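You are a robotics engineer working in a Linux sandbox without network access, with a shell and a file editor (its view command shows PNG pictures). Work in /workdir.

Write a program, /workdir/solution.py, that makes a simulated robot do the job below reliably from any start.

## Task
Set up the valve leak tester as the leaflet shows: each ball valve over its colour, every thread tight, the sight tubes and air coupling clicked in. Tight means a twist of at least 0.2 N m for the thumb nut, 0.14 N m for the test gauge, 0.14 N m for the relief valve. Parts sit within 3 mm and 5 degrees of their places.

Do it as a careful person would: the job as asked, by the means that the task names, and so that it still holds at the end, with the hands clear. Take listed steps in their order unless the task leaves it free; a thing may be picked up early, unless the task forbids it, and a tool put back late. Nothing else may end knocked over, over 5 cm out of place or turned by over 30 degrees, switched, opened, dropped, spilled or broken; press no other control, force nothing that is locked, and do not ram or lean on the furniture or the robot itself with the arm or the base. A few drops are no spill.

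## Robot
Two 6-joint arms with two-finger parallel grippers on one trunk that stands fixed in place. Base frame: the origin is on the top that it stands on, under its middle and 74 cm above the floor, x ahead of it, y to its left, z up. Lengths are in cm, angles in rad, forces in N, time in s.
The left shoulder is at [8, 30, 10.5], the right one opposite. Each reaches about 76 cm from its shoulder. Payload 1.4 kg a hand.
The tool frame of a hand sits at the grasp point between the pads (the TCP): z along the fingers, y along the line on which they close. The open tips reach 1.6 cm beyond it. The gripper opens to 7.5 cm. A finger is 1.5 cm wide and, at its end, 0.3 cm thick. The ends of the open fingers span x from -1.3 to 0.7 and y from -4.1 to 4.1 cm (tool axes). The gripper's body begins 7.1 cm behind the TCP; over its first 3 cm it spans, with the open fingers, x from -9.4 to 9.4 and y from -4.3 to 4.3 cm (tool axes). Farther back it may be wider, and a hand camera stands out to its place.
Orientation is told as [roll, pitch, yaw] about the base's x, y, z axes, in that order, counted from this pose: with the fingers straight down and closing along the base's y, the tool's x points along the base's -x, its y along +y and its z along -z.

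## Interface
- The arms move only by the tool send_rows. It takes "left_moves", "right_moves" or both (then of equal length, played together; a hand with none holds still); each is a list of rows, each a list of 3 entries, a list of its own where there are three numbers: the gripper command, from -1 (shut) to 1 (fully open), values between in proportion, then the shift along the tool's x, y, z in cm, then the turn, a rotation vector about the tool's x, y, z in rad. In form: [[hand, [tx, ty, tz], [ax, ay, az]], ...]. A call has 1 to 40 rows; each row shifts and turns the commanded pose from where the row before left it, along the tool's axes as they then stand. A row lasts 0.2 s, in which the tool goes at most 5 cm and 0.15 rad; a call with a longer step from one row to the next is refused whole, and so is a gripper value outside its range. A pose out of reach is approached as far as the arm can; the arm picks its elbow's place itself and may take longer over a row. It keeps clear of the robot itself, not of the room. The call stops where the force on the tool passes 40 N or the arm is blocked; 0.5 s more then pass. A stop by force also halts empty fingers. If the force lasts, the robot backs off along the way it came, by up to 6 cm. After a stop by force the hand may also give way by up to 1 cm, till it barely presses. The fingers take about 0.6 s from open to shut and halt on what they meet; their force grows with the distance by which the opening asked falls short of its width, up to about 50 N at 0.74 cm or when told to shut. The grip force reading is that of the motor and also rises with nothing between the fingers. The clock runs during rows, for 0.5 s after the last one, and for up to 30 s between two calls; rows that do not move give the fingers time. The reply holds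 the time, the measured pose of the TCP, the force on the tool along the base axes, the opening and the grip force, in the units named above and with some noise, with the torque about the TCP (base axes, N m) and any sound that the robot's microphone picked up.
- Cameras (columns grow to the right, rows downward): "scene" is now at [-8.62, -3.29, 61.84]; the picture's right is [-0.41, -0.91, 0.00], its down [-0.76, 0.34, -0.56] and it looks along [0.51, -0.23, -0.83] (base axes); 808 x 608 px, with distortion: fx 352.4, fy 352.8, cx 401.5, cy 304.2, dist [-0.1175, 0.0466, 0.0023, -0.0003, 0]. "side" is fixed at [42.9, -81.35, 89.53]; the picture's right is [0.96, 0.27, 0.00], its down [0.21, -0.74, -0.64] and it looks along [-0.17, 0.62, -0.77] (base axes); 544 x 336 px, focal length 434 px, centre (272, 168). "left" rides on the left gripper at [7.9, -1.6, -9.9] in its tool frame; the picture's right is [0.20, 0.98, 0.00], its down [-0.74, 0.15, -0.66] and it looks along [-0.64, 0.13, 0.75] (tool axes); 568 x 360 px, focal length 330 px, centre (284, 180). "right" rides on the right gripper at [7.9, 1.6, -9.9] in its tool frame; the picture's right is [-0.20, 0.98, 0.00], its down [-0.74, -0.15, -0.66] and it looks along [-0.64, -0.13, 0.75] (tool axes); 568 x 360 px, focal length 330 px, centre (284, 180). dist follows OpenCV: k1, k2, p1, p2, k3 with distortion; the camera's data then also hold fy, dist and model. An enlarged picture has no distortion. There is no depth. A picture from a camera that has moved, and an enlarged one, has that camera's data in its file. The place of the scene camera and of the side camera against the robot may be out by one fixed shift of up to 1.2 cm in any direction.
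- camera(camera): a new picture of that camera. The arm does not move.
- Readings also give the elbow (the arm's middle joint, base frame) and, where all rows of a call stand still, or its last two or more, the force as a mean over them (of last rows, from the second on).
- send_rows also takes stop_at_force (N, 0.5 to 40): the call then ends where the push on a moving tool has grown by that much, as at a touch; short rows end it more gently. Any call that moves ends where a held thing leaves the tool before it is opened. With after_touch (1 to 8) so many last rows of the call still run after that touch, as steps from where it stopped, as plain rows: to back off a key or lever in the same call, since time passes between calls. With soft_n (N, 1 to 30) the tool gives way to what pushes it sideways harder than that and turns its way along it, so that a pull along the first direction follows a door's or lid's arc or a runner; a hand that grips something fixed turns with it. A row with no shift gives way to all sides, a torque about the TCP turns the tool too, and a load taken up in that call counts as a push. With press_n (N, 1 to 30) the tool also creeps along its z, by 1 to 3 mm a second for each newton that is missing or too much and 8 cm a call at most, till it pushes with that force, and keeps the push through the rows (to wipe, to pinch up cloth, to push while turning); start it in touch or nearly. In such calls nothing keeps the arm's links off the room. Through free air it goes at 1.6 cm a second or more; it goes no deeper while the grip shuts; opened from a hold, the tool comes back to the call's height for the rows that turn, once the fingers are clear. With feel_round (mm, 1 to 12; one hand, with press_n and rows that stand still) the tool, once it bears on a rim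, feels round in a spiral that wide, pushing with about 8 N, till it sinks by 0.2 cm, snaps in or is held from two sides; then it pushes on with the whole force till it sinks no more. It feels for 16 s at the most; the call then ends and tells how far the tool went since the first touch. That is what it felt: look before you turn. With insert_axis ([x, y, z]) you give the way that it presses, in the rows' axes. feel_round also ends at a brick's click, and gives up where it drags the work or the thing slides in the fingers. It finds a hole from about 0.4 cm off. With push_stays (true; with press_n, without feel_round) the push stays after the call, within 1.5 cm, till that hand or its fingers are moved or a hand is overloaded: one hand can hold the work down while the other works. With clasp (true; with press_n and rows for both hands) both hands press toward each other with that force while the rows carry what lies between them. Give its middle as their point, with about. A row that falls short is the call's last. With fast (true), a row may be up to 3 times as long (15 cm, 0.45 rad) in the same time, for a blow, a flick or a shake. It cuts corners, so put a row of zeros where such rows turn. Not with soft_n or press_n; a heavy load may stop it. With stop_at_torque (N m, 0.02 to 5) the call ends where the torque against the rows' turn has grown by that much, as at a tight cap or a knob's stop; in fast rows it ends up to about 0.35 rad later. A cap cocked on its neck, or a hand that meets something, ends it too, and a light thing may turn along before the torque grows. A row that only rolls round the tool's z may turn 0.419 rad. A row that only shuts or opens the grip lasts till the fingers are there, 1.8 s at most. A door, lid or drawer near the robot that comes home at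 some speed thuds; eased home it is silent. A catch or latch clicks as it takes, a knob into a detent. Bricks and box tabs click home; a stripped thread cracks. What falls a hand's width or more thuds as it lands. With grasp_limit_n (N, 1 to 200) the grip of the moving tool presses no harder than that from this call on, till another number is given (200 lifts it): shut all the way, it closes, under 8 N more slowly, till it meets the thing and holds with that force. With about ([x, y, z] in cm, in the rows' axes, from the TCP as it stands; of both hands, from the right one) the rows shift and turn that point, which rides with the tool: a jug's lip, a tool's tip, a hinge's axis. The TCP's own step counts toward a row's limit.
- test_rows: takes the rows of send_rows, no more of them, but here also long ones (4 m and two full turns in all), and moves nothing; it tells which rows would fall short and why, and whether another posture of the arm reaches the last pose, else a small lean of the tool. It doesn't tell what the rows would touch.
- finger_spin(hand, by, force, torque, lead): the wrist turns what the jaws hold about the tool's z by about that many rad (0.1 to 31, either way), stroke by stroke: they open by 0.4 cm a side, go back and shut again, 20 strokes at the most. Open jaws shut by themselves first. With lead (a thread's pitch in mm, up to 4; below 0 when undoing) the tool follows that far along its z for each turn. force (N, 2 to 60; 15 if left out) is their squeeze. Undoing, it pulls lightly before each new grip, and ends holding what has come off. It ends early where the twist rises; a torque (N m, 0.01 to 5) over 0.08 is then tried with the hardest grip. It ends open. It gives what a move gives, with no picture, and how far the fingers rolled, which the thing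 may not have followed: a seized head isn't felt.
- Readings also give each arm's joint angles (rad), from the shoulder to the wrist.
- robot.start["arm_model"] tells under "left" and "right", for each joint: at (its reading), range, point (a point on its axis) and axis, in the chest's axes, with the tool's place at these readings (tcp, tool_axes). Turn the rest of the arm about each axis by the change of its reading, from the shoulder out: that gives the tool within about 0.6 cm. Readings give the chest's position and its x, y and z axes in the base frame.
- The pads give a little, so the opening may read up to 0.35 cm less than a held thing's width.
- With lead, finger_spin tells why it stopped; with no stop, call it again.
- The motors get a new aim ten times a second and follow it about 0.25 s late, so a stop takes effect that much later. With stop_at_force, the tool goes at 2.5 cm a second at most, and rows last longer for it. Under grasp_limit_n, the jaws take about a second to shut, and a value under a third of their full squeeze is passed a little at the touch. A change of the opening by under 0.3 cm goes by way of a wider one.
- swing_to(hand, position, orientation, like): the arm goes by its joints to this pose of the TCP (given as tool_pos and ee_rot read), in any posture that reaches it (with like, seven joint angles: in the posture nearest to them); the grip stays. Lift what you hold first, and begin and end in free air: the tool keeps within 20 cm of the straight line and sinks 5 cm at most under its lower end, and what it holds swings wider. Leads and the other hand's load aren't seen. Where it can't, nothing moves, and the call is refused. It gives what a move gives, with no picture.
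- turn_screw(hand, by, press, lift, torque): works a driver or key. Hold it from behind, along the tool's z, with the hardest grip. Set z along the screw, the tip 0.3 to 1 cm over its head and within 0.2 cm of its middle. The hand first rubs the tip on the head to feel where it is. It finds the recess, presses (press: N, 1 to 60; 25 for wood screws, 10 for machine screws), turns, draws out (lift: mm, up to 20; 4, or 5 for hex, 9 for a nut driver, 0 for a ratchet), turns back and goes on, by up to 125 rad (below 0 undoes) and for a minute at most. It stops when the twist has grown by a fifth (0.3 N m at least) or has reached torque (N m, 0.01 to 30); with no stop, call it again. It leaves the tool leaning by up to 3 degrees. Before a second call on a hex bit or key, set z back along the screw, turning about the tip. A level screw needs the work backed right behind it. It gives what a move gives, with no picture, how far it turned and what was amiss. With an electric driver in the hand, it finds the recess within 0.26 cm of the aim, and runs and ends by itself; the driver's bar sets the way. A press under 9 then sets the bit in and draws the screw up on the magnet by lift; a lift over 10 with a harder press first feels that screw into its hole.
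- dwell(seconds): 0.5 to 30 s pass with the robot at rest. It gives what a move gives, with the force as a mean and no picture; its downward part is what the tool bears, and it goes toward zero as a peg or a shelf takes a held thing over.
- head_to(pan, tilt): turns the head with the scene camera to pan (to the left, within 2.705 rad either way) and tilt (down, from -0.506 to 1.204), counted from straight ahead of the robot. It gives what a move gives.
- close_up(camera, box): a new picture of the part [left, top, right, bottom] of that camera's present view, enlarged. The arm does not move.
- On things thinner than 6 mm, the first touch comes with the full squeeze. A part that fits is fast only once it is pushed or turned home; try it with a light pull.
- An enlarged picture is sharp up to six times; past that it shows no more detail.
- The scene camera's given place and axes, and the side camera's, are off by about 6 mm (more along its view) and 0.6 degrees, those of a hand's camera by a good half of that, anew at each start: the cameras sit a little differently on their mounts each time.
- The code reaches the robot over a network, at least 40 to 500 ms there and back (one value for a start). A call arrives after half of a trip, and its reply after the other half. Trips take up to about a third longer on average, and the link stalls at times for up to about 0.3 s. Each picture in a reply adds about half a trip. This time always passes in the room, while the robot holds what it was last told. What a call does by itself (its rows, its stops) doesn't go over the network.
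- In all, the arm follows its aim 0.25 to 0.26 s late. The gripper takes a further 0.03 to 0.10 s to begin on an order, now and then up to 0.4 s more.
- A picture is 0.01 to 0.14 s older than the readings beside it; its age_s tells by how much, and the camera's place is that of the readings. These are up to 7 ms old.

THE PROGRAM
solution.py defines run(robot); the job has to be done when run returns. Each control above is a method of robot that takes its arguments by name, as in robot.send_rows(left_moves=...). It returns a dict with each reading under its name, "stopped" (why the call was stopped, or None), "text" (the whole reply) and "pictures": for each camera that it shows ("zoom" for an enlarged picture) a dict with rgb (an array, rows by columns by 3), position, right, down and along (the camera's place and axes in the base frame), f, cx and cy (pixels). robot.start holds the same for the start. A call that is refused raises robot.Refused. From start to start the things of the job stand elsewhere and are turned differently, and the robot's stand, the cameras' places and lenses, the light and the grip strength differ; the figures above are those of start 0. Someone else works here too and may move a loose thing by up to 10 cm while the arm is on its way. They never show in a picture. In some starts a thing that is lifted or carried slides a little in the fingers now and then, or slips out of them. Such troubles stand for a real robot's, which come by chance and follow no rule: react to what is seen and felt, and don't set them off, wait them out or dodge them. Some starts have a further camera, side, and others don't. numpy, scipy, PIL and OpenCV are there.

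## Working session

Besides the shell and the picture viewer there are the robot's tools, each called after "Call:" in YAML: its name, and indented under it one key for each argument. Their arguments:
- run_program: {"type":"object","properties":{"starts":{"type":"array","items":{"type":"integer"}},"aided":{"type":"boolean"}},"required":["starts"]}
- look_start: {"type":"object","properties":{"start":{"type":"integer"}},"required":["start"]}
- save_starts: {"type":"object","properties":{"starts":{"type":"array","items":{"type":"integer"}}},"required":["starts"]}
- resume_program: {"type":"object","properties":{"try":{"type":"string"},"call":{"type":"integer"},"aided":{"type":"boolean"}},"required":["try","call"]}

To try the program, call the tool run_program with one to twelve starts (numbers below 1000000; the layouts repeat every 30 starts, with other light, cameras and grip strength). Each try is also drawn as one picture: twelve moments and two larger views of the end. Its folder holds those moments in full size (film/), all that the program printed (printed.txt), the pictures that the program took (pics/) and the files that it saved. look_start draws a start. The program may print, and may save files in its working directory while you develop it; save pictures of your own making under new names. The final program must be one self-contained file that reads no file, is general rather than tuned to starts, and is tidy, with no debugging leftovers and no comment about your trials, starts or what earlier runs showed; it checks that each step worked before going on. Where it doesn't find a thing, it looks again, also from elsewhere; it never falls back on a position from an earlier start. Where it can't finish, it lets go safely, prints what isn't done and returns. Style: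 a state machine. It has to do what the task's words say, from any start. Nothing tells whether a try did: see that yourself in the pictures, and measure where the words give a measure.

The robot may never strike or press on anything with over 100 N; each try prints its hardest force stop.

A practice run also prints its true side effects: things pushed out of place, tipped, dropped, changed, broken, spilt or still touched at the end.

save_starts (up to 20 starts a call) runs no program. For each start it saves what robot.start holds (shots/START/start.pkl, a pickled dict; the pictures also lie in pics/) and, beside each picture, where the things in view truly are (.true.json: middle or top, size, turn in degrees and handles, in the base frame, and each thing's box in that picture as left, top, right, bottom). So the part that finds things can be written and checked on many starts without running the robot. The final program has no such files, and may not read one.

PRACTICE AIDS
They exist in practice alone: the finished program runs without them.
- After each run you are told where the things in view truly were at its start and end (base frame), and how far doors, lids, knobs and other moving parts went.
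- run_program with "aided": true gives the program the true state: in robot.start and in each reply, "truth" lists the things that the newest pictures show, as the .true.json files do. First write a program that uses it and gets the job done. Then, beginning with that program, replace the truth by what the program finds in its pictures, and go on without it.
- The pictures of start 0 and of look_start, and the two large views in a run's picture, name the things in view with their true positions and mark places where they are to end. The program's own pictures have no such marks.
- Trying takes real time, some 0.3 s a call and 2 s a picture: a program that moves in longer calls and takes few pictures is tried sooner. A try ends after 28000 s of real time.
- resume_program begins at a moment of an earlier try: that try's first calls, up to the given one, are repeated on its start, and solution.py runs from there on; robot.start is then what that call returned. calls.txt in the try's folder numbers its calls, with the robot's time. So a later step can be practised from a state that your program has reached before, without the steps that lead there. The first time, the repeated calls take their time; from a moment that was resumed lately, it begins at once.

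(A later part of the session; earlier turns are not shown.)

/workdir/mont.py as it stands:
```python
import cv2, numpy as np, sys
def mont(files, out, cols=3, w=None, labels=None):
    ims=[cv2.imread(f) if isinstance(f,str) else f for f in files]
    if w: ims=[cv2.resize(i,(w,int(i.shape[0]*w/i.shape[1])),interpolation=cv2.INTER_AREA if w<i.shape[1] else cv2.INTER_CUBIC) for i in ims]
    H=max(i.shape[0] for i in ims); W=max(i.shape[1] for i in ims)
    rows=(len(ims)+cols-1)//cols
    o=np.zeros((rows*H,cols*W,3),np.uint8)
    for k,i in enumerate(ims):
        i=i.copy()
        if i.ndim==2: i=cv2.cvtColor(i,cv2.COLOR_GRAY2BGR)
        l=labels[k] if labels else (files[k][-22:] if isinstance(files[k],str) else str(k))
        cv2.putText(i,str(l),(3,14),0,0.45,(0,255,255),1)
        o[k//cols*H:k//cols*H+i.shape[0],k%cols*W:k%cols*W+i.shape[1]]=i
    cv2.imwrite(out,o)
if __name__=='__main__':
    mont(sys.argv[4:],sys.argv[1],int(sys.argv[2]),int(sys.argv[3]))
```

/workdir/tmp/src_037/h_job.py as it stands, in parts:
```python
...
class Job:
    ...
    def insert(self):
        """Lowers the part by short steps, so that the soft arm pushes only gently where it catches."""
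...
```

Call:
run_program:
  starts: [120,121,122,123,124,125,126,127,128,129,130,131]
  aided: false

```text
start 120: the program ran to its end; ended at 1350 s after 703 calls; force stops 0; side effects: none; picture: runs/037_start120/film.png
truly, at the start (base frame, cm): ball valve middle [7.6, -12.6, 2.3], turned -143.0 degrees; ball valve middle [8.5, -6.1, 2.3], turned -143.0 degrees; ball valve middle [14.0, -13.5, 2.3], turned -143.0 degrees; ball valve middle [4.8, -8.9, 2.3], turned -143.0 degrees; ball valve middle [11.2, -9.8, 2.3], turned -143.0 degrees; ball valve middle [10.3, -16.3, 2.3], turned -143.0 degrees; clamp plate middle [45.5, -6.4, 1.8], turned -50.0 degrees; thumb nut middle [11.7, 4.0, 0.8], turned -126.0 degrees; thumb nut middle [31.7, 9.5, 0.8], turned -166.0 degrees; sight tube middle [35.3, -40.5, 3.8], turned -110.0 degrees; sight tube middle [39.6, -42.0, 3.8], turned -110.0 degrees; sight tube middle [43.9, -43.6, 3.8], turned -110.0 degrees; sight tube middle [36.8, -36.1, 3.8], turned -110.0 degrees; sight tube middle [41.2, -37.7, 3.8], turned -110.0 degrees; sight tube middle [45.5, -39.2, 3.8], turned -110.0 degrees; test gauge middle [61.9, -33.3, 2.6], turned -25.0 degrees
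truly, at the end (base frame, cm): ball valve middle [36.8, -21.7, 2.8], turned 168.0 degrees; ball valve middle [39.4, -24.2, 2.8], turned -167.0 degrees; ball valve middle [31.7, -16.6, 2.8], turned -168.0 degrees; ball valve middle [34.3, -19.2, 2.8], turned -115.0 degrees; ball valve middle [26.7, -11.5, 2.8], turned -176.0 degrees; ball valve middle [29.2, -14.1, 2.8], turned -152.0 degrees; clamp plate middle [33.0, -17.8, 3.7], turned -45.0 degrees; thumb nut middle [23.3, -8.1, 5.2], turned 177.0 degrees; thumb nut middle [42.8, -27.7, 5.0], turned -112.0 degrees; sight tube middle [31.8, -16.6, 6.5], turned -92.0 degrees; sight tube middle [36.9, -21.7, 6.5], turned -84.0 degrees; sight tube middle [39.4, -24.2, 6.4], turned -90.0 degrees; sight tube middle [26.7, -11.5, 6.5], turned -54.0 degrees; sight tube middle [29.2, -14.0, 6.5], turned -93.0 degrees; sight tube middle [34.3, -19.1, 6.5], turned -17.0 degrees; test gauge middle [32.0, -7.8, 3.8], turned 18.0 degrees
The leak tester is set up.

start 121: the program ran to its end; ended at 1377 s after 708 calls; force stops 0; side effects: none; picture: runs/037_start121/film.png
truly, at the start (base frame, cm): ball valve middle [17.1, 58.0, 2.3], turned -166.0 degrees; ball valve middle [20.4, 63.5, 2.3], turned -166.0 degrees; ball valve middle [22.7, 54.6, 2.3], turned -166.0 degrees; ball valve middle [16.0, 62.4, 2.3], turned -166.0 degrees; ball valve middle [21.5, 59.1, 2.3], turned -166.0 degrees; ball valve middle [18.2, 53.5, 2.3], turned -166.0 degrees; clamp plate middle [41.5, 36.0, 1.8], turned -83.0 degrees; thumb nut middle [29.1, 58.5, 0.8], turned 159.0 degrees; thumb nut middle [41.0, 55.9, 0.8], turned 152.0 degrees; sight tube middle [20.9, 10.2, 3.8], turned -154.0 degrees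; sight tube middle [23.0, 6.0, 3.8], turned -154.0 degrees; sight tube middle [25.0, 1.9, 3.8], turned -154.0 degrees; sight tube middle [25.1, 12.2, 3.8], turned -154.0 degrees; sight tube middle [27.1, 8.0, 3.8], turned -154.0 degrees; sight tube middle [29.1, 3.9, 3.8], turned -154.0 degrees; test gauge middle [40.7, 3.8, 2.6], turned -61.0 degrees
truly, at the end (base frame, cm): ball valve middle [25.7, 28.6, 2.8], turned 133.0 degrees; ball valve middle [25.7, 25.0, 2.8], turned 114.0 degrees; ball valve middle [25.7, 35.8, 2.8], turned 155.0 degrees; ball valve middle [25.7, 32.2, 2.8], turned 118.0 degrees; ball valve middle [25.7, 43.0, 2.8], turned 166.0 degrees; ball valve middle [25.7, 39.4, 2.8], turned 157.0 degrees; clamp plate middle [25.8, 34.0, 3.7], turned -90.0 degrees; thumb nut middle [25.7, 47.8, 5.0], turned 110.0 degrees; thumb nut middle [25.7, 20.2, 5.0], turned -98.0 degrees; sight tube middle [25.8, 39.4, 6.4], turned -144.0 degrees; sight tube middle [25.8, 32.2, 6.4], turned -142.0 degrees; sight tube middle [25.8, 25.0, 6.4], turned -141.0 degrees; sight tube middle [25.8, 43.0, 6.4], turned -78.0 degrees; sight tube middle [25.8, 35.8, 6.4], turned -151.0 degrees; sight tube middle [25.8, 28.6, 6.4], turned -149.0 degrees; test gauge middle [32.1, 41.8, 3.8], turned 70.0 degrees
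The leak tester is set up.

start 122: the program ran to its end; ended at 1406 s after 712 calls; force stops 0; side effects: none; picture: runs/037_start122/film.png
truly, at the start (base frame, cm): ball valve middle [25.4, 60.1, 2.3], turned -175.0 degrees; ball valve middle [29.5, 65.1, 2.3], turned -175.0 degrees; ball valve middle [30.4, 56.0, 2.3], turned -175.0 degrees; ball valve middle [25.0, 64.7, 2.3], turned -175.0 degrees; ball valve middle [30.0, 60.6, 2.3], turned -175.0 degrees; ball valve middle [25.8, 55.5, 2.3], turned -175.0 degrees; clamp plate middle [41.6, 34.9, 1.8], turned -100.0 degrees; thumb nut middle [36.5, 60.8, 0.8], turned -161.0 degrees; sight tube middle [14.7, 14.3, 3.8], turned -159.0 degrees; sight tube middle [16.3, 10.1, 3.8], turned -159.0 degrees; sight tube middle [18.0, 5.8, 3.8], turned -159.0 degrees; sight tube middle [18.9, 16.0, 3.8], turned -159.0 degrees; sight tube middle [20.6, 11.7, 3.8], turned -159.0 degrees; sight tube middle [22.3, 7.5, 3.8], turned -159.0 degrees; test gauge middle [40.8, 7.7, 2.6], turned -58.0 degrees; relief valve middle [38.2, 11.9, 2.7], turned -58.0 degrees
truly, at the end (base frame, cm): ball valve middle [25.7, 28.6, 2.8], turned 124.0 degrees; ball valve middle [25.7, 25.0, 2.8], turned -165.0 degrees; ball valve middle [25.7, 35.8, 2.8], turned 155.0 degrees; ball valve middle [25.7, 32.2, 2.8], turned 138.0 degrees; ball valve middle [25.7, 43.0, 2.8], turned 169.0 degrees; ball valve middle [25.7, 39.4, 2.8], turned 157.0 degrees; clamp plate middle [25.8, 34.0, 3.7], turned -90.0 degrees; thumb nut middle [25.7, 20.2, 5.0], turned 33.0 degrees; thumb nut middle [25.7, 47.8, 5.1], turned -88.0 degrees; sight tube middle [25.8, 39.4, 6.5], turned -131.0 degrees; sight tube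 middle [25.8, 32.2, 6.5], turned -136.0 degrees; sight tube middle [25.7, 25.0, 6.4], turned -137.0 degrees; sight tube middle [25.8, 43.0, 6.5], turned -92.0 degrees; sight tube middle [25.8, 35.8, 6.5], turned -150.0 degrees; sight tube middle [25.8, 28.6, 6.5], turned -148.0 degrees; test gauge middle [32.1, 41.8, 3.8], turned -3.0 degrees
Setback: the fingers missed the valve.
Setback: the arm was stopped on its way.
The leak tester is set up.

start 123: the program ran to its end; ended at 1589 s after 800 calls; force stops 0; side effects: none; picture: runs/037_start123/film.png
truly, at the start (base frame, cm): ball valve middle [7.8, 58.0, 2.3], turned -164.0 degrees; ball valve middle [10.9, 63.7, 2.3], turned -164.0 degrees; ball valve middle [13.5, 54.8, 2.3], turned -164.0 degrees; ball valve middle [6.5, 62.4, 2.3], turned -164.0 degrees; ball valve middle [12.2, 59.3, 2.3], turned -164.0 degrees; ball valve middle [9.1, 53.5, 2.3], turned -164.0 degrees; clamp plate middle [32.8, 31.4, 1.8], turned -101.0 degrees; thumb nut middle [31.3, 64.9, 0.8], turned 141.0 degrees; thumb nut middle [34.1, 53.0, 0.8], turned -171.0 degrees; sight tube middle [13.0, 8.1, 3.8], turned 156.0 degrees; sight tube middle [11.1, 3.9, 3.8], turned 156.0 degrees; sight tube middle [9.3, -0.3, 3.8], turned 156.0 degrees; sight tube middle [17.2, 6.2, 3.8], turned 156.0 degrees; sight tube middle [15.4, 2.0, 3.8], turned 156.0 degrees; sight tube middle [13.5, -2.2, 3.8], turned 156.0 degrees; test gauge middle [32.5, 7.1, 2.6], turned -83.0 degrees
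truly, at the end (base frame, cm): ball valve middle [15.7, 28.6, 2.8], turned 80.0 degrees; ball valve middle [15.7, 25.0, 2.8], turned 76.0 degrees; ball valve middle [15.7, 32.2, 2.8], turned 75.0 degrees; ball valve middle [15.7, 35.8, 2.8], turned 137.0 degrees; ball valve middle [15.7, 43.0, 2.8], turned -169.0 degrees; ball valve middle [15.7, 39.4, 2.8], turned -154.0 degrees; clamp plate middle [15.8, 34.0, 3.7], turned -90.0 degrees; thumb nut middle [15.7, 20.2, 5.0], turned -33.0 degrees; thumb nut middle [15.7, 47.8, 5.1], turned -96.0 degrees; sight tube middle [15.8, 43.0, 6.5], turned -109.0 degrees; sight tube middle [15.8, 35.8, 6.5], turned -105.0 degrees; sight tube middle [15.8, 28.6, 6.5], turned 62.0 degrees; sight tube middle [15.8, 39.4, 6.5], turned -56.0 degrees; sight tube middle [15.8, 32.2, 6.5], turned 168.0 degrees; sight tube middle [15.8, 25.0, 6.4], turned 155.0 degrees; test gauge middle [22.1, 41.8, 3.8], turned 4.0 degrees
The leak tester is set up.

start 124: the program ran to its end; ended at 1670 s after 692 calls; force stops 0; side effects: none; picture: runs/037_start124/film.png
truly, at the start (base frame, cm): ball valve middle [11.8, 49.3, 2.3], turned 164.0 degrees; ball valve middle [17.5, 52.4, 2.3], turned 164.0 degrees; ball valve middle [15.0, 43.6, 2.3], turned 164.0 degrees; ball valve middle [13.1, 53.7, 2.3], turned 164.0 degrees; ball valve middle [16.2, 48.0, 2.3], turned 164.0 degrees; ball valve middle [10.5, 44.9, 2.3], turned 164.0 degrees; clamp plate middle [44.3, 36.8, 1.8], turned -96.0 degrees; thumb nut middle [33.5, 64.2, 0.8], turned -166.0 degrees; thumb nut middle [28.8, 54.7, 0.8], turned 158.0 degrees; sight tube middle [13.3, 9.3, 3.8], turned -172.0 degrees; sight tube middle [13.9, 4.7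, 3.8], turned -172.0 degrees; sight tube middle [14.5, 0.1, 3.8], turned -172.0 degrees; sight tube middle [17.8, 9.9, 3.8], turned -172.0 degrees; sight tube middle [18.5, 5.3, 3.8], turned -172.0 degrees; sight tube middle [19.1, 0.8, 3.8], turned -172.0 degrees; test gauge middle [38.1, 6.1, 2.6], turned -117.0 degrees
truly, at the end (base frame, cm): ball valve middle [25.7, 28.6, 2.8], turned 77.0 degrees; ball valve middle [25.7, 39.4, 2.8], turned 126.0 degrees; ball valve middle [25.7, 35.8, 2.8], turned 113.0 degrees; ball valve middle [25.7, 32.2, 2.8], turned 86.0 degrees; ball valve middle [25.7, 43.0, 2.8], turned 136.0 degrees; ball valve middle [25.7, 25.0, 2.8], turned 57.0 degrees; clamp plate middle [25.8, 34.0, 3.7], turned -90.0 degrees; thumb nut middle [25.7, 20.2, 5.0], turned -13.0 degrees; thumb nut middle [25.7, 47.8, 5.1], turned -111.0 degrees; sight tube middle [25.8, 39.4, 6.5], turned -147.0 degrees; sight tube middle [25.8, 32.2, 6.5], turned -143.0 degrees; sight tube middle [25.8, 25.0, 6.4], turned -132.0 degrees; sight tube middle [25.8, 43.0, 6.5], turned -81.0 degrees; sight tube middle [25.8, 35.8, 6.5], turned -153.0 degrees; sight tube middle [25.8, 28.6, 6.5], turned -151.0 degrees; test gauge middle [32.1, 41.8, 3.8], turned 29.0 degrees
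The leak tester is set up.

start 125: the program ran to its end; ended at 1746 s after 774 calls; force stops 0; side effects: none; picture: runs/037_start125/film.png
truly, at the start (base frame, cm): ball valve middle [18.5, 64.9, 2.3], turned -159.0 degrees; ball valve middle [21.2, 70.8, 2.3], turned -159.0 degrees; ball valve middle [24.4, 62.2, 2.3], turned -159.0 degrees; ball valve middle [16.9, 69.2, 2.3], turned -159.0 degrees; ball valve middle [22.8, 66.5, 2.3], turned -159.0 degrees; ball valve middle [20.1, 60.6, 2.3], turned -159.0 degrees; clamp plate middle [38.0, 46.8, 1.8], turned -89.0 degrees; thumb nut middle [31.2, 66.8, 0.8], turned 163.0 degrees; thumb nut middle [32.5, 61.7, 0.8], turned 179.0 degrees; sight tube middle [8.5, 16.4, 3.8], turned -146.0 degrees; sight tube middle [11.1, 12.6, 3.8], turned -146.0 degrees; sight tube middle [13.7, 8.8, 3.8], turned -146.0 degrees; sight tube middle [12.3, 19.0, 3.8], turned -146.0 degrees; sight tube middle [14.9, 15.2, 3.8], turned -146.0 degrees; sight tube middle [17.5, 11.4, 3.8], turned -146.0 degrees; test gauge middle [26.4, 5.9, 2.6], turned -84.0 degrees
truly, at the end (base frame, cm): ball valve middle [20.7, 48.0, 2.8], turned -180.0 degrees; ball valve middle [20.7, 30.0, 2.8], turned -108.0 degrees; ball valve middle [20.7, 40.8, 2.8], turned 177.0 degrees; ball valve middle [20.7, 37.2, 2.8], turned 171.0 degrees; ball valve middle [20.7, 33.6, 2.8], turned 170.0 degrees; ball valve middle [20.7, 44.4, 2.8], turned 179.0 degrees; clamp plate middle [20.7, 39.0, 3.7], turned -90.0 degrees; thumb nut middle [20.7, 25.2, 5.0], turned -39.0 degrees; thumb nut middle [20.7, 52.8, 5.1], turned -25.0 degrees; sight tube middle [20.7, 40.8, 6.5], turned -136.0 degrees; sight tube middle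 [20.7, 33.6, 6.5], turned -118.0 degrees; sight tube middle [20.7, 30.0, 6.4], turned -125.0 degrees; sight tube middle [20.8, 44.4, 6.5], turned -124.0 degrees; sight tube middle [20.7, 37.2, 6.5], turned -132.0 degrees; test gauge middle [27.1, 46.8, 3.8], turned 5.0 degrees; relief valve middle [27.1, 38.0, 3.9], turned -18.0 degrees
The leak tester is set up.

start 126: the program ran to its end; ended at 1383 s after 650 calls; force stops 0; side effects: none; picture: runs/037_start126/film.png
truly, at the start (base frame, cm): ball valve middle [10.1, -15.5, 2.3], turned -106.0 degrees; ball valve middle [7.0, -9.7, 2.3], turned -106.0 degrees; ball valve middle [15.9, -12.4, 2.3], turned -106.0 degrees; ball valve middle [5.7, -14.2, 2.3], turned -106.0 degrees; ball valve middle [11.5, -11.1, 2.3], turned -106.0 degrees; ball valve middle [14.6, -16.8, 2.3], turned -106.0 degrees; clamp plate middle [42.5, -3.4, 1.8], turned -31.0 degrees; thumb nut middle [17.6, 13.9, 0.8], turned -141.0 degrees; thumb nut middle [15.2, 4.9, 0.8], turned -156.0 degrees; sight tube middle [39.6, -31.0, 3.8], turned -169.0 degrees; sight tube middle [40.5, -35.5, 3.8], turned -169.0 degrees; sight tube middle [41.3, -40.0, 3.8], turned -169.0 degrees; sight tube middle [44.1, -30.1, 3.8], turned -169.0 degrees; sight tube middle [45.0, -34.6, 3.8], turned -169.0 degrees; sight tube middle [45.8, -39.1, 3.8], turned -169.0 degrees; test gauge middle [61.4, -24.3, 2.6], turned -39.0 degrees
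truly, at the end (base frame, cm): ball valve middle [33.3, -18.1, 2.8], turned -118.0 degrees; ball valve middle [35.9, -20.7, 2.8], turned -116.0 degrees; ball valve middle [28.2, -13.1, 2.8], turned -129.0 degrees; ball valve middle [30.7, -15.6, 2.8], turned -116.0 degrees; ball valve middle [23.1, -8.0, 2.8], turned -129.0 degrees; ball valve middle [25.6, -10.5, 2.8], turned -99.0 degrees; clamp plate middle [29.5, -14.3, 3.7], turned -45.0 degrees; thumb nut middle [39.2, -24.1, 5.0], turned 134.0 degrees; thumb nut middle [19.7, -4.6, 5.1], turned 10.0 degrees; sight tube middle [23.1, -7.9, 6.5], turned -115.0 degrees; sight tube middle [28.2, -13.0, 6.5], turned -163.0 degrees; sight tube middle [33.3, -18.1, 6.5], turned -159.0 degrees; sight tube middle [25.7, -10.5, 6.5], turned -163.0 degrees; sight tube middle [30.8, -15.6, 6.5], turned -162.0 degrees; sight tube middle [35.9, -20.7, 6.4], turned -150.0 degrees; test gauge middle [28.5, -4.3, 3.8], turned 3.0 degrees
Setback: the arm was stopped on its way.
The leak tester is set up.

start 127: the program ran to its end; ended at 1603 s after 747 calls; force stops 0; side effects: none; picture: runs/037_start127/film.png
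truly, at the start (base frame, cm): ball valve middle [7.0, -11.4, 2.3], turned -174.0 degrees; ball valve middle [11.1, -6.4, 2.3], turned -174.0 degrees; ball valve middle [12.1, -15.5, 2.3], turned -174.0 degrees; ball valve middle [6.6, -6.9, 2.3], turned -174.0 degrees; ball valve middle [11.6, -10.9, 2.3], turned -174.0 degrees; ball valve middle [7.5, -16.0, 2.3], turned -174.0 degrees; clamp plate middle [44.3, -2.5, 1.8], turned -53.0 degrees; thumb nut middle [25.3, 14.6, 0.8], turned -161.0 degrees; thumb nut middle [11.6, 7.8, 0.8], turned -156.0 degrees; sight tube middle [34.8, -42.3, 3.8], turned -111.0 degrees; sight tube middle [39.1, -43.9, 3.8], turned -111.0 degrees; sight tube middle [43.4, -45.5, 3.8], turned -111.0 degrees; sight tube middle [36.4, -38.0, 3.8], turned -111.0 degrees; sight tube middle [40.8, -39.6, 3.8], turned -111.0 degrees; sight tube middle [45.1, -41.2, 3.8], turned -111.0 degrees; test gauge middle [48.2, -31.7, 2.6], turned -61.0 degrees
truly, at the end (base frame, cm): ball valve middle [33.3, -18.2, 2.8], turned 173.0 degrees; ball valve middle [25.7, -10.5, 2.8], turned 163.0 degrees; ball valve middle [28.2, -13.1, 2.8], turned 178.0 degrees; ball valve middle [30.7, -15.6, 2.8], turned -142.0 degrees; ball valve middle [23.1, -8.0, 2.8], turned 165.0 degrees; ball valve middle [35.9, -20.7, 2.8], turned 131.0 degrees; clamp plate middle [29.5, -14.3, 3.7], turned -45.0 degrees; thumb nut middle [39.2, -24.1, 5.0], turned 11.0 degrees; thumb nut middle [19.7, -4.6, 5.1], turned -49.0 degrees; sight tube middle [28.2, -13.0, 6.5], turned -81.0 degrees; sight tube middle [33.3, -18.1, 6.5], turned -85.0 degrees; sight tube middle [35.9, -20.7, 6.4], turned -91.0 degrees; sight tube middle [23.1, -7.9, 6.5], turned -41.0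 degrees; sight tube middle [25.7, -10.5, 6.5], turned -89.0 degrees; sight tube middle [30.8, -15.6, 6.5], turned -94.0 degrees; test gauge middle [28.5, -4.3, 3.8], turned -110.0 degrees
Setback: the arm was stopped on its way.
The leak tester is set up.

start 128: the program ran to its end; ended at 1702 s after 795 calls; force stops 0; side effects: none; picture: runs/037_start128/film.png
truly, at the start (base frame, cm): ball valve middle [12.7, 66.3, 2.3], turned 161.0 degrees; ball valve middle [18.6, 69.2, 2.3], turned 161.0 degrees; ball valve middle [15.6, 60.4, 2.3], turned 161.0 degrees; ball valve middle [14.2, 70.6, 2.3], turned 161.0 degrees; ball valve middle [17.1, 64.8, 2.3], turned 161.0 degrees; ball valve middle [11.3, 61.9, 2.3], turned 161.0 degrees; clamp plate middle [37.4, 36.0, 1.8], turned -83.0 degrees; thumb nut middle [40.9, 60.9, 0.8], turned -148.0 degrees; thumb nut middle [35.5, 63.6, 0.8], turned -150.0 degrees; sight tube middle [20.1, 16.6, 3.8], turned 165.0 degrees; sight tube middle [18.9, 12.1, 3.8], turned 165.0 degrees; sight tube middle [17.8, 7.7, 3.8], turned 165.0 degrees; sight tube middle [24.5, 15.4, 3.8], turned 165.0 degrees; sight tube middle [23.4, 11.0, 3.8], turned 165.0 degrees; sight tube middle [22.2, 6.5, 3.8], turned 165.0 degrees; test gauge middle [32.9, 9.7, 2.6], turned -101.0 degrees
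truly, at the end (base frame, cm): ball valve middle [20.7, 33.6, 2.8], turned 115.0 degrees; ball valve middle [20.7, 30.0, 2.8], turned 38.0 degrees; ball valve middle [20.7, 40.8, 2.8], turned 115.0 degrees; ball valve middle [20.7, 37.2, 2.8], turned 48.0 degrees; ball valve middle [20.7, 48.0, 2.8], turned 140.0 degrees; ball valve middle [20.7, 44.4, 2.8], turned 115.0 degrees; clamp plate middle [20.8, 39.0, 3.7], turned -90.0 degrees; thumb nut middle [20.7, 25.2, 5.0], turned -26.0 degrees; thumb nut middle [20.7, 52.8, 5.1], turned -83.0 degrees; sight tube middle [20.8, 48.0, 6.5], turned -111.0 degrees; sight tube middle [20.8, 40.8, 6.5], turned 155.0 degrees; sight tube middle [20.8, 33.6, 6.5], turned -170.0 degrees; sight tube middle [20.8, 44.4, 6.5], turned 157.0 degrees; sight tube middle [20.8, 37.2, 6.5], turned 169.0 degrees; sight tube middle [20.8, 30.0, 6.4], turned 171.0 degrees; test gauge middle [27.1, 46.8, 3.8], turned -7.0 degrees
Setback: the arm was stopped on its way.
The leak tester is set up.

start 129: the program ran to its end; ended at 1358 s after 693 calls; force stops 0; side effects: none; picture: runs/037_start129/film.png
truly, at the start (base frame, cm): ball valve middle [23.7, 60.1, 2.3], turned -174.0 degrees; ball valve middle [27.8, 65.1, 2.3], turned -174.0 degrees; ball valve middle [28.7, 56.0, 2.3], turned -174.0 degrees; ball valve middle [23.2, 64.7, 2.3], turned -174.0 degrees; ball valve middle [28.3, 60.5, 2.3], turned -174.0 degrees; ball valve middle [24.1, 55.5, 2.3], turned -174.0 degrees; clamp plate middle [43.1, 31.4, 1.8], turned -80.0 degrees; thumb nut middle [45.8, 53.5, 0.8], turned 151.0 degrees; thumb nut middle [38.2, 58.9, 0.8], turned 164.0 degrees; sight tube middle [15.1, 9.6, 3.8], turned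 -167.0 degrees; sight tube middle [16.1, 5.1, 3.8], turned -167.0 degrees; sight tube middle [17.1, 0.6, 3.8], turned -167.0 degrees; sight tube middle [19.6, 10.6, 3.8], turned -167.0 degrees; sight tube middle [20.6, 6.1, 3.8], turned -167.0 degrees; sight tube middle [21.6, 1.6, 3.8], turned -167.0 degrees; test gauge middle [44.3, 5.6, 2.6], turned -90.0 degrees
truly, at the end (base frame, cm): ball valve middle [25.7, 43.0, 2.8], turned 169.0 degrees; ball valve middle [25.7, 39.4, 2.8], turned 152.0 degrees; ball valve middle [25.7, 35.8, 2.8], turned 153.0 degrees; ball valve middle [25.7, 32.2, 2.8], turned 117.0 degrees; ball valve middle [25.7, 28.6, 2.8], turned 127.0 degrees; ball valve middle [25.7, 25.0, 2.8], turned 126.0 degrees; clamp plate middle [25.8, 34.0, 3.7], turned -90.0 degrees; thumb nut middle [25.7, 20.2, 5.0], turned -58.0 degrees; thumb nut middle [25.7, 47.8, 5.0], turned 123.0 degrees; sight tube middle [25.8, 39.4, 6.4], turned -145.0 degrees; sight tube middle [25.8, 32.2, 6.4], turned -142.0 degrees; sight tube middle [25.8, 25.0, 6.4], turned -141.0 degrees; sight tube middle [25.8, 43.0, 6.4], turned -79.0 degrees; sight tube middle [25.8, 35.8, 6.4], turned -152.0 degrees; sight tube middle [25.8, 28.6, 6.4], turned -149.0 degrees; test gauge middle [32.1, 41.8, 3.8], turned 27.0 degrees
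Setback: something is in the way.
The leak tester is set up.

start 130: the program ran to its end; ended at 1775 s after 837 calls; force stops 0; side effects: none; picture: runs/037_start130/film.png
truly, at the start (base frame, cm): ball valve middle [13.2, 60.6, 2.3], turned 173.0 degrees; ball valve middle [18.3, 64.6, 2.3], turned 173.0 degrees; ball valve middle [17.2, 55.5, 2.3], turned 173.0 degrees; ball valve middle [13.7, 65.2, 2.3], turned 173.0 degrees; ball valve middle [17.8, 60.1, 2.3], turned 173.0 degrees; ball valve middle [12.7, 56.0, 2.3], turned 173.0 degrees; clamp plate middle [33.8, 34.2, 1.8], turned -83.0 degrees; thumb nut middle [26.7, 63.6, 0.8], turned 158.0 degrees; thumb nut middle [33.5, 54.0, 0.8], turned 177.0 degrees; sight tube middle [15.6, 10.0, 3.8], turned 170.0 degrees; sight tube middle [14.8, 5.5, 3.8], turned 170.0 degrees; sight tube middle [14.1, 1.0, 3.8], turned 170.0 degrees; sight tube middle [20.1, 9.3, 3.8], turned 170.0 degrees; sight tube middle [19.4, 4.7, 3.8], turned 170.0 degrees; sight tube middle [18.6, 0.2, 3.8], turned 170.0 degrees; test gauge middle [37.2, 7.3, 2.6], turned -85.0 degrees
truly, at the end (base frame, cm): ball valve middle [15.7, 28.6, 2.8], turned 70.0 degrees; ball valve middle [15.7, 25.0, 2.8], turned 55.0 degrees; ball valve middle [15.7, 35.8, 2.8], turned 178.0 degrees; ball valve middle [15.7, 32.2, 2.8], turned 39.0 degrees; ball valve middle [15.7, 43.0, 2.8], turned 179.0 degrees; ball valve middle [15.7, 39.4, 2.8], turned 172.0 degrees; clamp plate middle [15.8, 34.0, 3.7], turned -90.0 degrees; thumb nut middle [15.7, 20.2, 5.0], turned -18.0 degrees; sight tube middle [15.8, 43.0, 6.4], turned -51.0 degrees; sight tube middle [15.8, 35.8, 6.4], turned -59.0 degrees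; sight tube middle [15.8, 28.6, 6.4], turned -171.0 degrees; sight tube middle [15.8, 39.4, 6.4], turned -48.0 degrees; sight tube middle [15.8, 32.2, 6.4], turned 176.0 degrees; sight tube middle [15.8, 25.0, 6.4], turned 160.0 degrees; test gauge middle [22.1, 41.8, 3.8], turned 78.0 degrees; relief valve middle [22.1, 33.0, 3.9], turned 26.0 degrees
The leak tester is set up.

start 131: the program ran to its end; ended at 1584 s after 691 calls; force stops 0; side effects: none; picture: runs/037_start131/film.png
truly, at the start (base frame, cm): ball valve middle [12.2, -16.6, 2.3], turned -161.0 degrees; ball valve middle [15.0, -10.8, 2.3], turned -161.0 degrees; ball valve middle [18.0, -19.5, 2.3], turned -161.0 degrees; ball valve middle [10.6, -12.3, 2.3], turned -161.0 degrees; ball valve middle [16.5, -15.1, 2.3], turned -161.0 degrees; ball valve middle [13.7, -21.0, 2.3], turned -161.0 degrees; clamp plate middle [47.7, -7.2, 1.8], turned -43.0 degrees; thumb nut middle [9.1, 3.3, 0.8], turned -172.0 degrees; thumb nut middle [28.4, 11.6, 0.8], turned -147.0 degrees; sight tube middle [34.0, -39.8, 3.8], turned -101.0 degrees; sight tube middle [38.5, -40.7, 3.8], turned -101.0 degrees; sight tube middle [43.1, -41.6, 3.8], turned -101.0 degrees; sight tube middle [35.0, -35.3, 3.8], turned -101.0 degrees; sight tube middle [39.5, -36.2, 3.8], turned -101.0 degrees; sight tube middle [44.0, -37.1, 3.8], turned -101.0 degrees; test gauge middle [56.7, -33.1, 2.6], turned -17.0 degrees
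truly, at the end (base frame, cm): ball valve middle [36.8, -21.7, 2.8], turned 148.0 degrees; ball valve middle [29.2, -14.1, 2.8], turned 178.0 degrees; ball valve middle [31.7, -16.6, 2.8], turned -145.0 degrees; ball valve middle [34.3, -19.2, 2.8], turned 174.0 degrees; ball valve middle [26.7, -11.5, 2.8], turned -163.0 degrees; ball valve middle [39.4, -24.2, 2.8], turned -170.0 degrees; clamp plate middle [33.1, -17.9, 3.7], turned -45.0 degrees; thumb nut middle [23.3, -8.1, 5.0], turned -102.0 degrees; thumb nut middle [42.8, -27.6, 5.0], turned 29.0 degrees; sight tube middle [31.8, -16.6, 6.4], turned -85.0 degrees; sight tube middle [36.9, -21.7, 6.4], turned -79.0 degrees; sight tube middle [39.5, -24.2, 6.4], turned -86.0 degrees; sight tube middle [26.7, -11.5, 6.4], turned -49.0 degrees; sight tube middle [29.3, -14.1, 6.4], turned -87.0 degrees; sight tube middle [34.4, -19.2, 6.4], turned -90.0 degrees; test gauge middle [32.0, -7.8, 3.8], turned 26.0 degrees
The leak tester is set up.
```

```bash
cd /workdir; ls runs/037_start120 runs/037_start120/film; cat runs/037_start120/printed.txt; python3 -c "
import cv2
print(cv2.imread('runs/037_start120/film.png').shape)"; tail -n 3 runs/037_start120/calls.txt
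```

```text
runs/037_start120:
calls.txt
film
film.png
pics
printed.txt
solution.py

runs/037_start120/film:
00_0s.png
01_46s.png
02_88s.png
03_149s.png
04_214s.png
05_341s.png
06_488s.png
07_718s.png
08_839s.png
09_1035s.png
10_1211s.png
11_1350s.png
The leak tester is set up.
(1000, 1280, 3)
701 1349.3 s send_rows
702 1349.4 s camera
703 1349.6 s close_up
```

View /workdir/runs/037_start120/film.png

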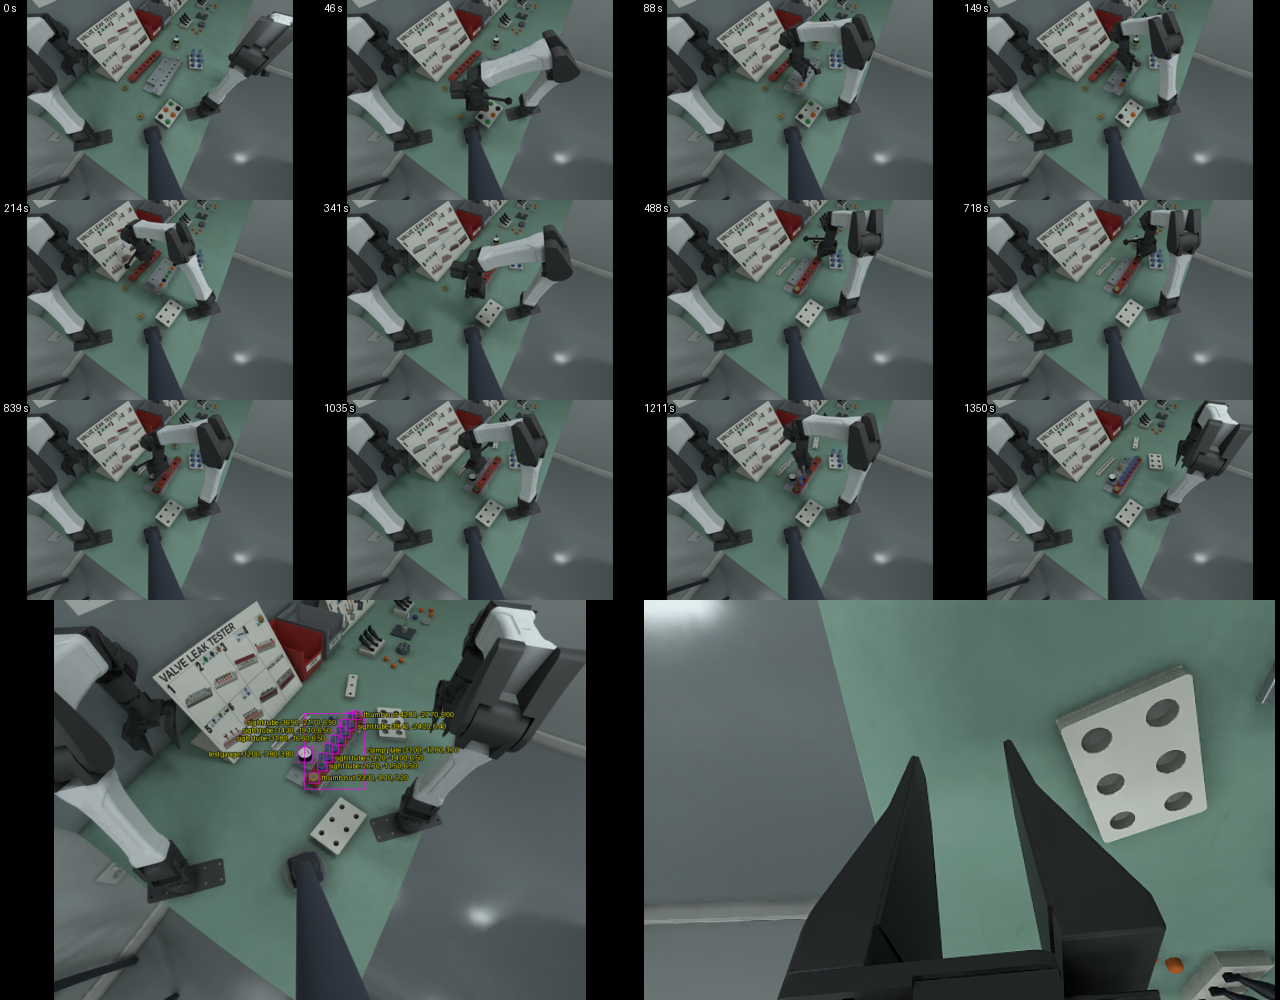

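```bash
cd /workdir; cat > tmp/ends.py <<'E'
import sys,glob,cv2
sys.path.insert(0,'/workdir'); from mont import mont
run=sys.argv[1]; fs=[];ls=[]
for d in sorted(glob.glob(f'/workdir/runs/{run}_start*')):
    z=sorted(glob.glob(d+'/pics/*_zoom.png'))[-1]; im=cv2.imread(z); h,w=im.shape[:2]
    fs.append(im[int(h*.12):int(h*.88),int(w*.14):int(w*.86)]); ls.append(d.split('/')[-1])
mont(fs,'/workdir/tmp/m.png',4,490,ls)
E
python3 tmp/ends.py 037
```

```text
(no output)
```

View /workdir/tmp/m.png

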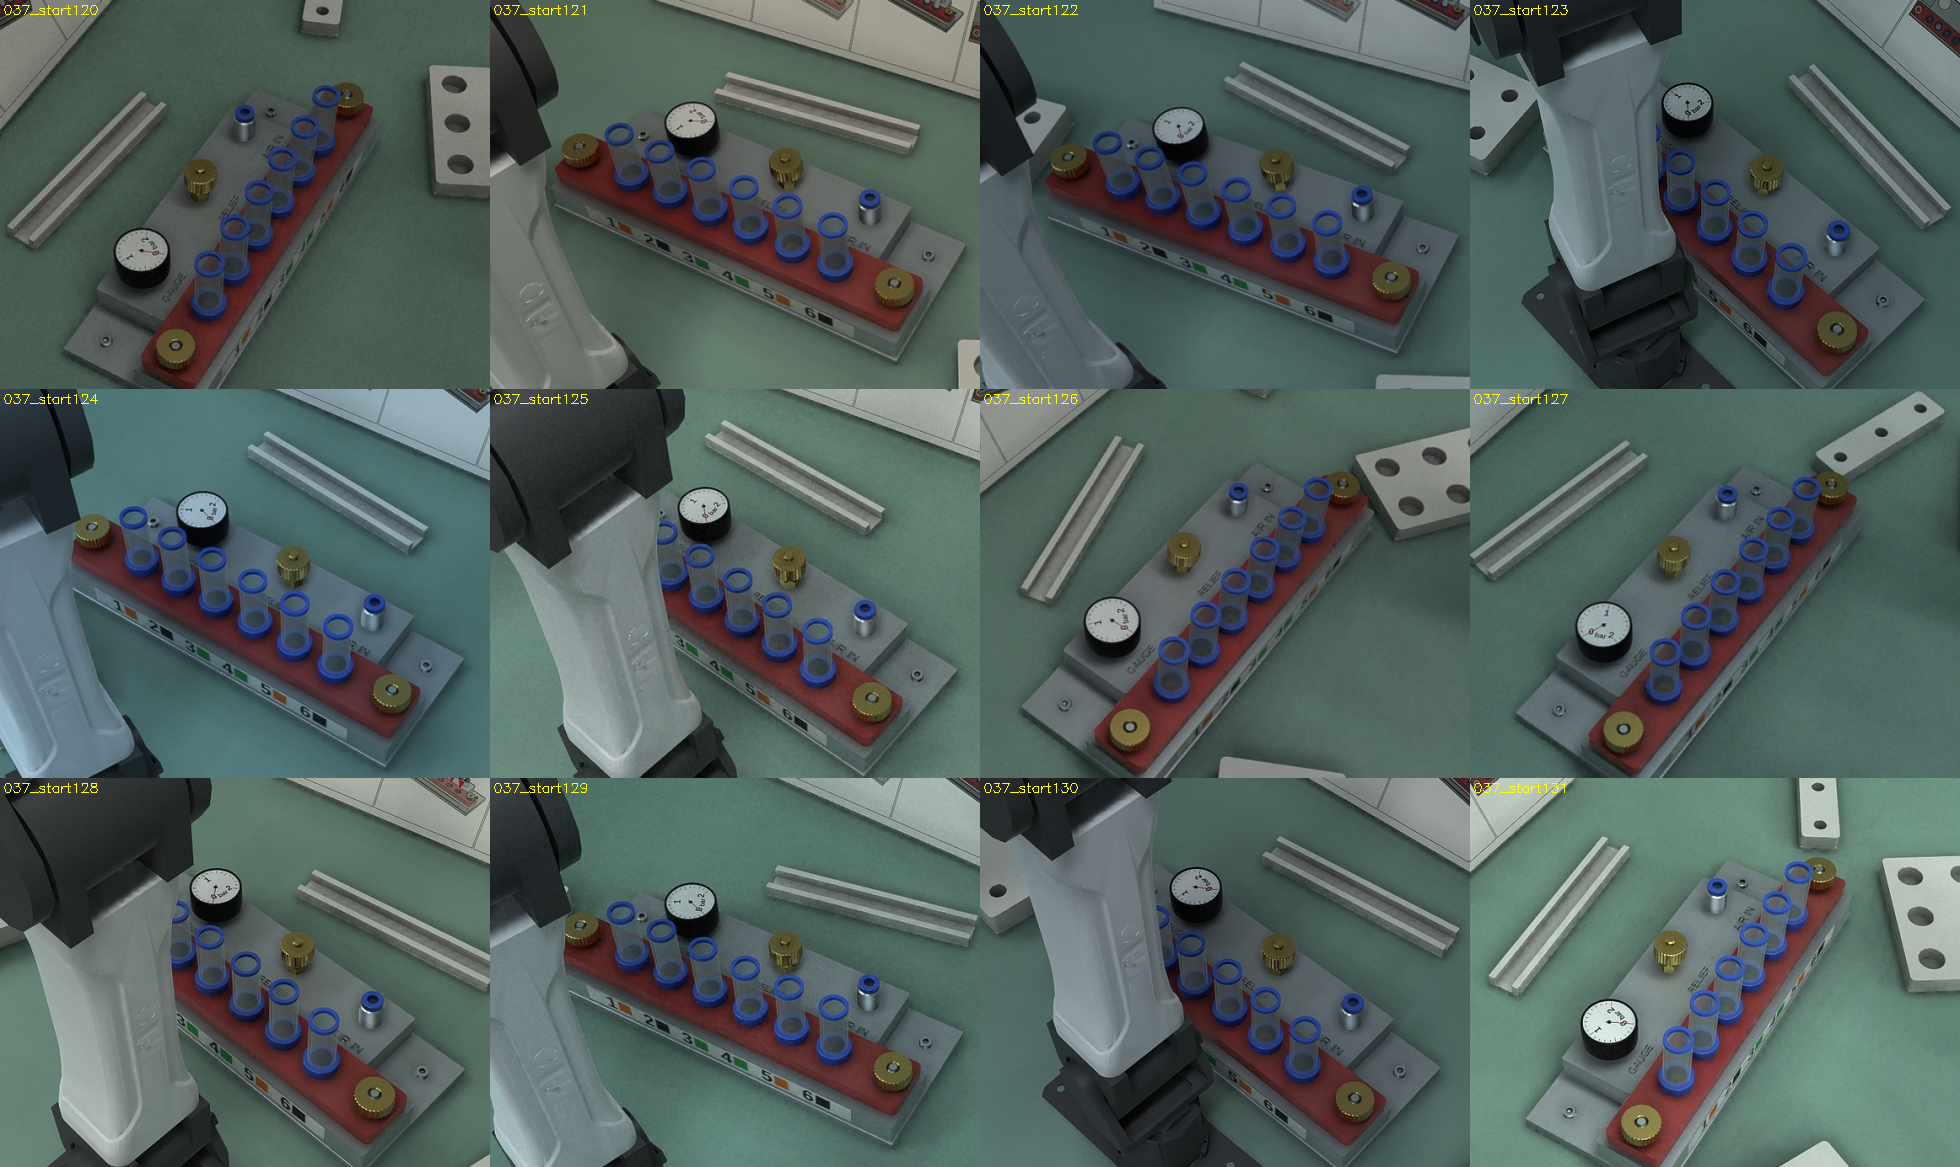

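```bash
cd /workdir; for s in 122 126 127 128 129; do echo "== $s"; grep -n "dwell" runs/037_start$s/calls.txt | cut -d: -f2 | tr '\n' ';'; echo; echo -n "close_ups: "; grep close_up runs/037_start$s/calls.txt | awk '{printf "%s ",$1}'; echo;  ls runs/037_start$s/pics | grep zoom.png | tr '\n' ' '; echo; done
```

```text
== 122
31 58.5 s dwell;178 285.0 s dwell;
close_ups: 2 3 4 5 9 10 184 187 190 712 
002_zoom.png 003_zoom.png 005_zoom.png 006_zoom.png 011_zoom.png 012_zoom.png 216_zoom.png 219_zoom.png 223_zoom.png 772_zoom.png 
== 126
37 72.4 s dwell;
close_ups: 2 3 4 5 6 7 22 26 30 34 35 650 
002_zoom.png 003_zoom.png 004_zoom.png 006_zoom.png 007_zoom.png 008_zoom.png 027_zoom.png 032_zoom.png 037_zoom.png 042_zoom.png 043_zoom.png 708_zoom.png 
== 127
260 515.0 s dwell;
close_ups: 2 3 4 5 6 7 8 23 27 31 35 39 266 269 272 297 300 303 306 326 329 747 
002_zoom.png 003_zoom.png 004_zoom.png 006_zoom.png 007_zoom.png 008_zoom.png 010_zoom.png 028_zoom.png 032_zoom.png 036_zoom.png 041_zoom.png 045_zoom.png 304_zoom.png 308_zoom.png 311_zoom.png 338_zoom.png 341_zoom.png 345_zoom.png 348_zoom.png 369_zoom.png 372_zoom.png 806_zoom.png 
== 128
170 316.6 s dwell;
close_ups: 2 3 4 5 6 10 11 176 179 182 185 188 795 
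002_zoom.png 003_zoom.png 005_zoom.png 006_zoom.png 008_zoom.png 013_zoom.png 014_zoom.png 208_zoom.png 211_zoom.png 215_zoom.png 218_zoom.png 222_zoom.png 857_zoom.png 
== 129
489 982.4 s dwell;
close_ups: 2 3 4 5 6 24 693 
002_zoom.png 003_zoom.png 004_zoom.png 006_zoom.png 007_zoom.png 030_zoom.png 754_zoom.png 
```

```bash
cd /workdir; sed -n '24,40p' runs/037_start122/calls.txt | tr '\n' ';'; echo; sed -n '30,46p' runs/037_start126/calls.txt | tr '\n' ';'; echo; sed -n '478,497p' runs/037_start129/calls.txt | tr '\n' ';'; echo; ls runs/037_start122/pics | grep png | sed -n '10,24p' | tr '\n' ' '; echo;  ls runs/037_start126/pics | grep png | sed -n '18,34p' | tr '\n' ' '; echo; ls runs/037_start129/pics | grep png | awk -F_ '$1>505 && $1<560' | tr '\n' ' '; cd runs; python3 ../mont.py ../tmp/m.png 4 480 037_start122/pics/216_zoom.png 037_start127/pics/308_zoom.png 037_start127/pics/341_zoom.png 037_start127/pics/372_zoom.png 037_start128/pics/211_zoom.png 037_start128/pics/222_zoom.png
```

```text
24 48.0 s camera;25 48.4 s camera;26 52.1 s send_rows;27 52.2 s camera;28 54.9 s send_rows;29 55.0 s camera;30 56.9 s send_rows;31 58.5 s dwell;32 59.9 s send_rows;33 60.7 s swing_to;34 62.3 s send_rows;35 64.8 s send_rows;36 64.9 s camera;37 67.2 s send_rows;38 67.3 s camera;39 69.7 s send_rows;40 71.7 s send_rows;
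30 54.3 s close_up;31 58.9 s send_rows;32 59.1 s camera;33 60.6 s camera;34 62.0 s close_up;35 64.3 s close_up;36 70.7 s send_rows;37 72.4 s dwell;38 72.6 s camera;39 73.2 s camera;40 75.2 s swing_to;41 78.2 s send_rows;42 78.4 s camera;43 81.2 s send_rows;44 81.3 s camera;45 83.4 s send_rows;46 84.9 s send_rows;
478 966.7 s send_rows;479 968.3 s send_rows;480 968.4 s camera;481 969.9 s send_rows;482 970.9 s send_rows;483 974.9 s send_rows;484 975.0 s camera;485 977.3 s send_rows;486 977.3 s camera;487 978.5 s swing_to;488 980.9 s send_rows;489 982.4 s dwell;490 983.2 s swing_to;491 985.1 s send_rows;492 988.6 s send_rows;493 988.7 s camera;494 991.0 s send_rows;495 991.0 s camera;496 992.9 s send_rows;497 994.7 s send_rows;
010_scene.png 011_zoom.png 012_zoom.png 015_left.png 020_left.png 025_left.png 026_left.png 027_scene.png 030_left.png 031_scene.png 033_left.png 036_left.png 044_left.png 047_left.png 050_left.png 
030_right.png 031_scene.png 032_zoom.png 035_right.png 036_scene.png 037_zoom.png 040_right.png 041_scene.png 042_zoom.png 043_zoom.png 047_right.png 048_scene.png 051_right.png 054_right.png 059_right.png 062_right.png 064_right.png 
510_left.png 512_left.png 535_left.png 539_left.png 541_left.png 548_left.png 550_left.png 554_left.png 556_left.png 558_left.png 
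```

View /workdir/tmp/m.png

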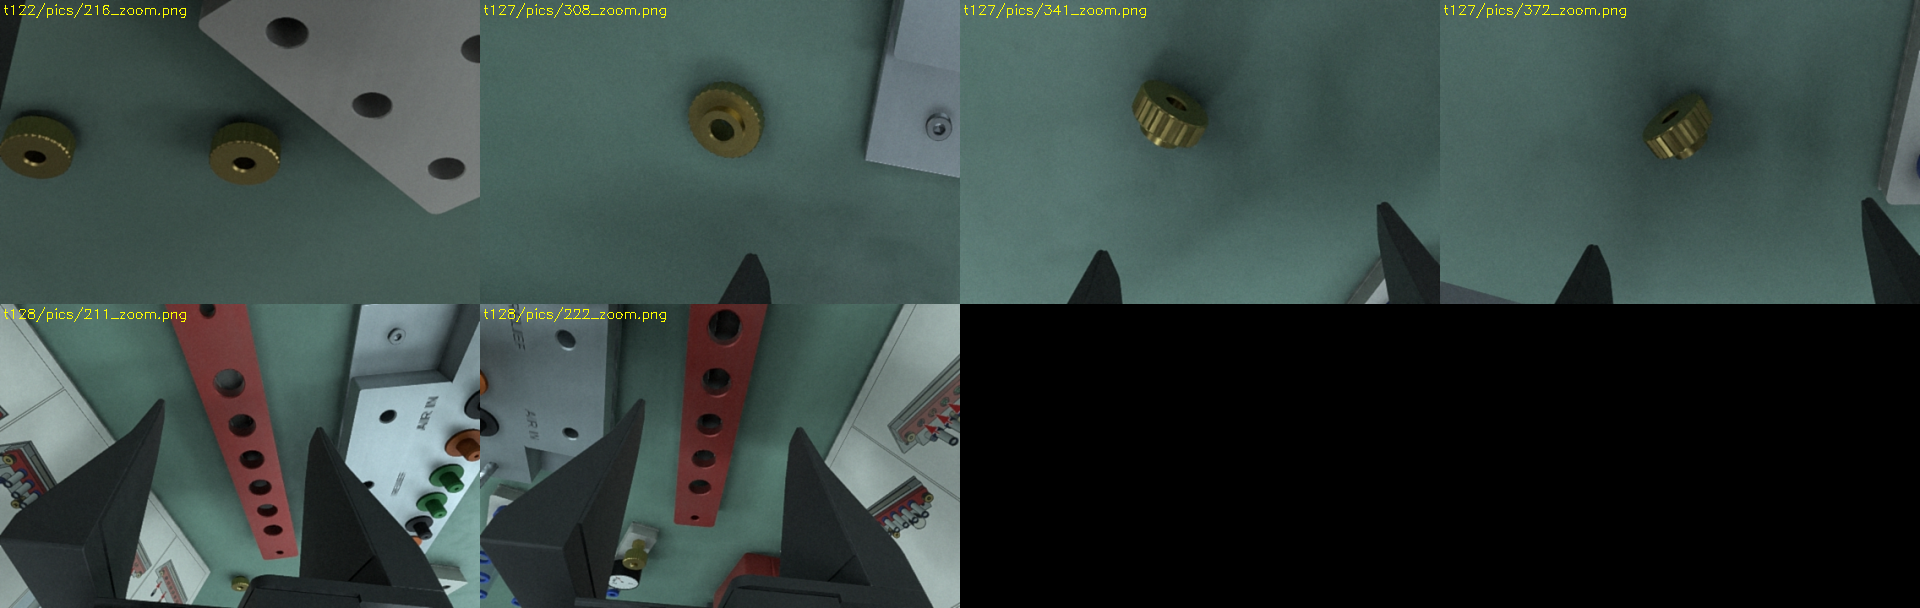

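```bash
cd /workdir/runs; python3 ../mont.py ../tmp/m.png 4 490 037_start122/pics/033_left.png 037_start122/pics/036_left.png 037_start122/pics/044_left.png 037_start122/pics/047_left.png 037_start129/pics/539_left.png 037_start129/pics/541_left.png 037_start129/pics/548_left.png 037_start129/pics/550_left.png 037_start126/pics/041_scene.png 037_start126/pics/047_right.png 037_start126/pics/048_scene.png 037_start126/pics/051_right.png
```

```text
(no output)
```

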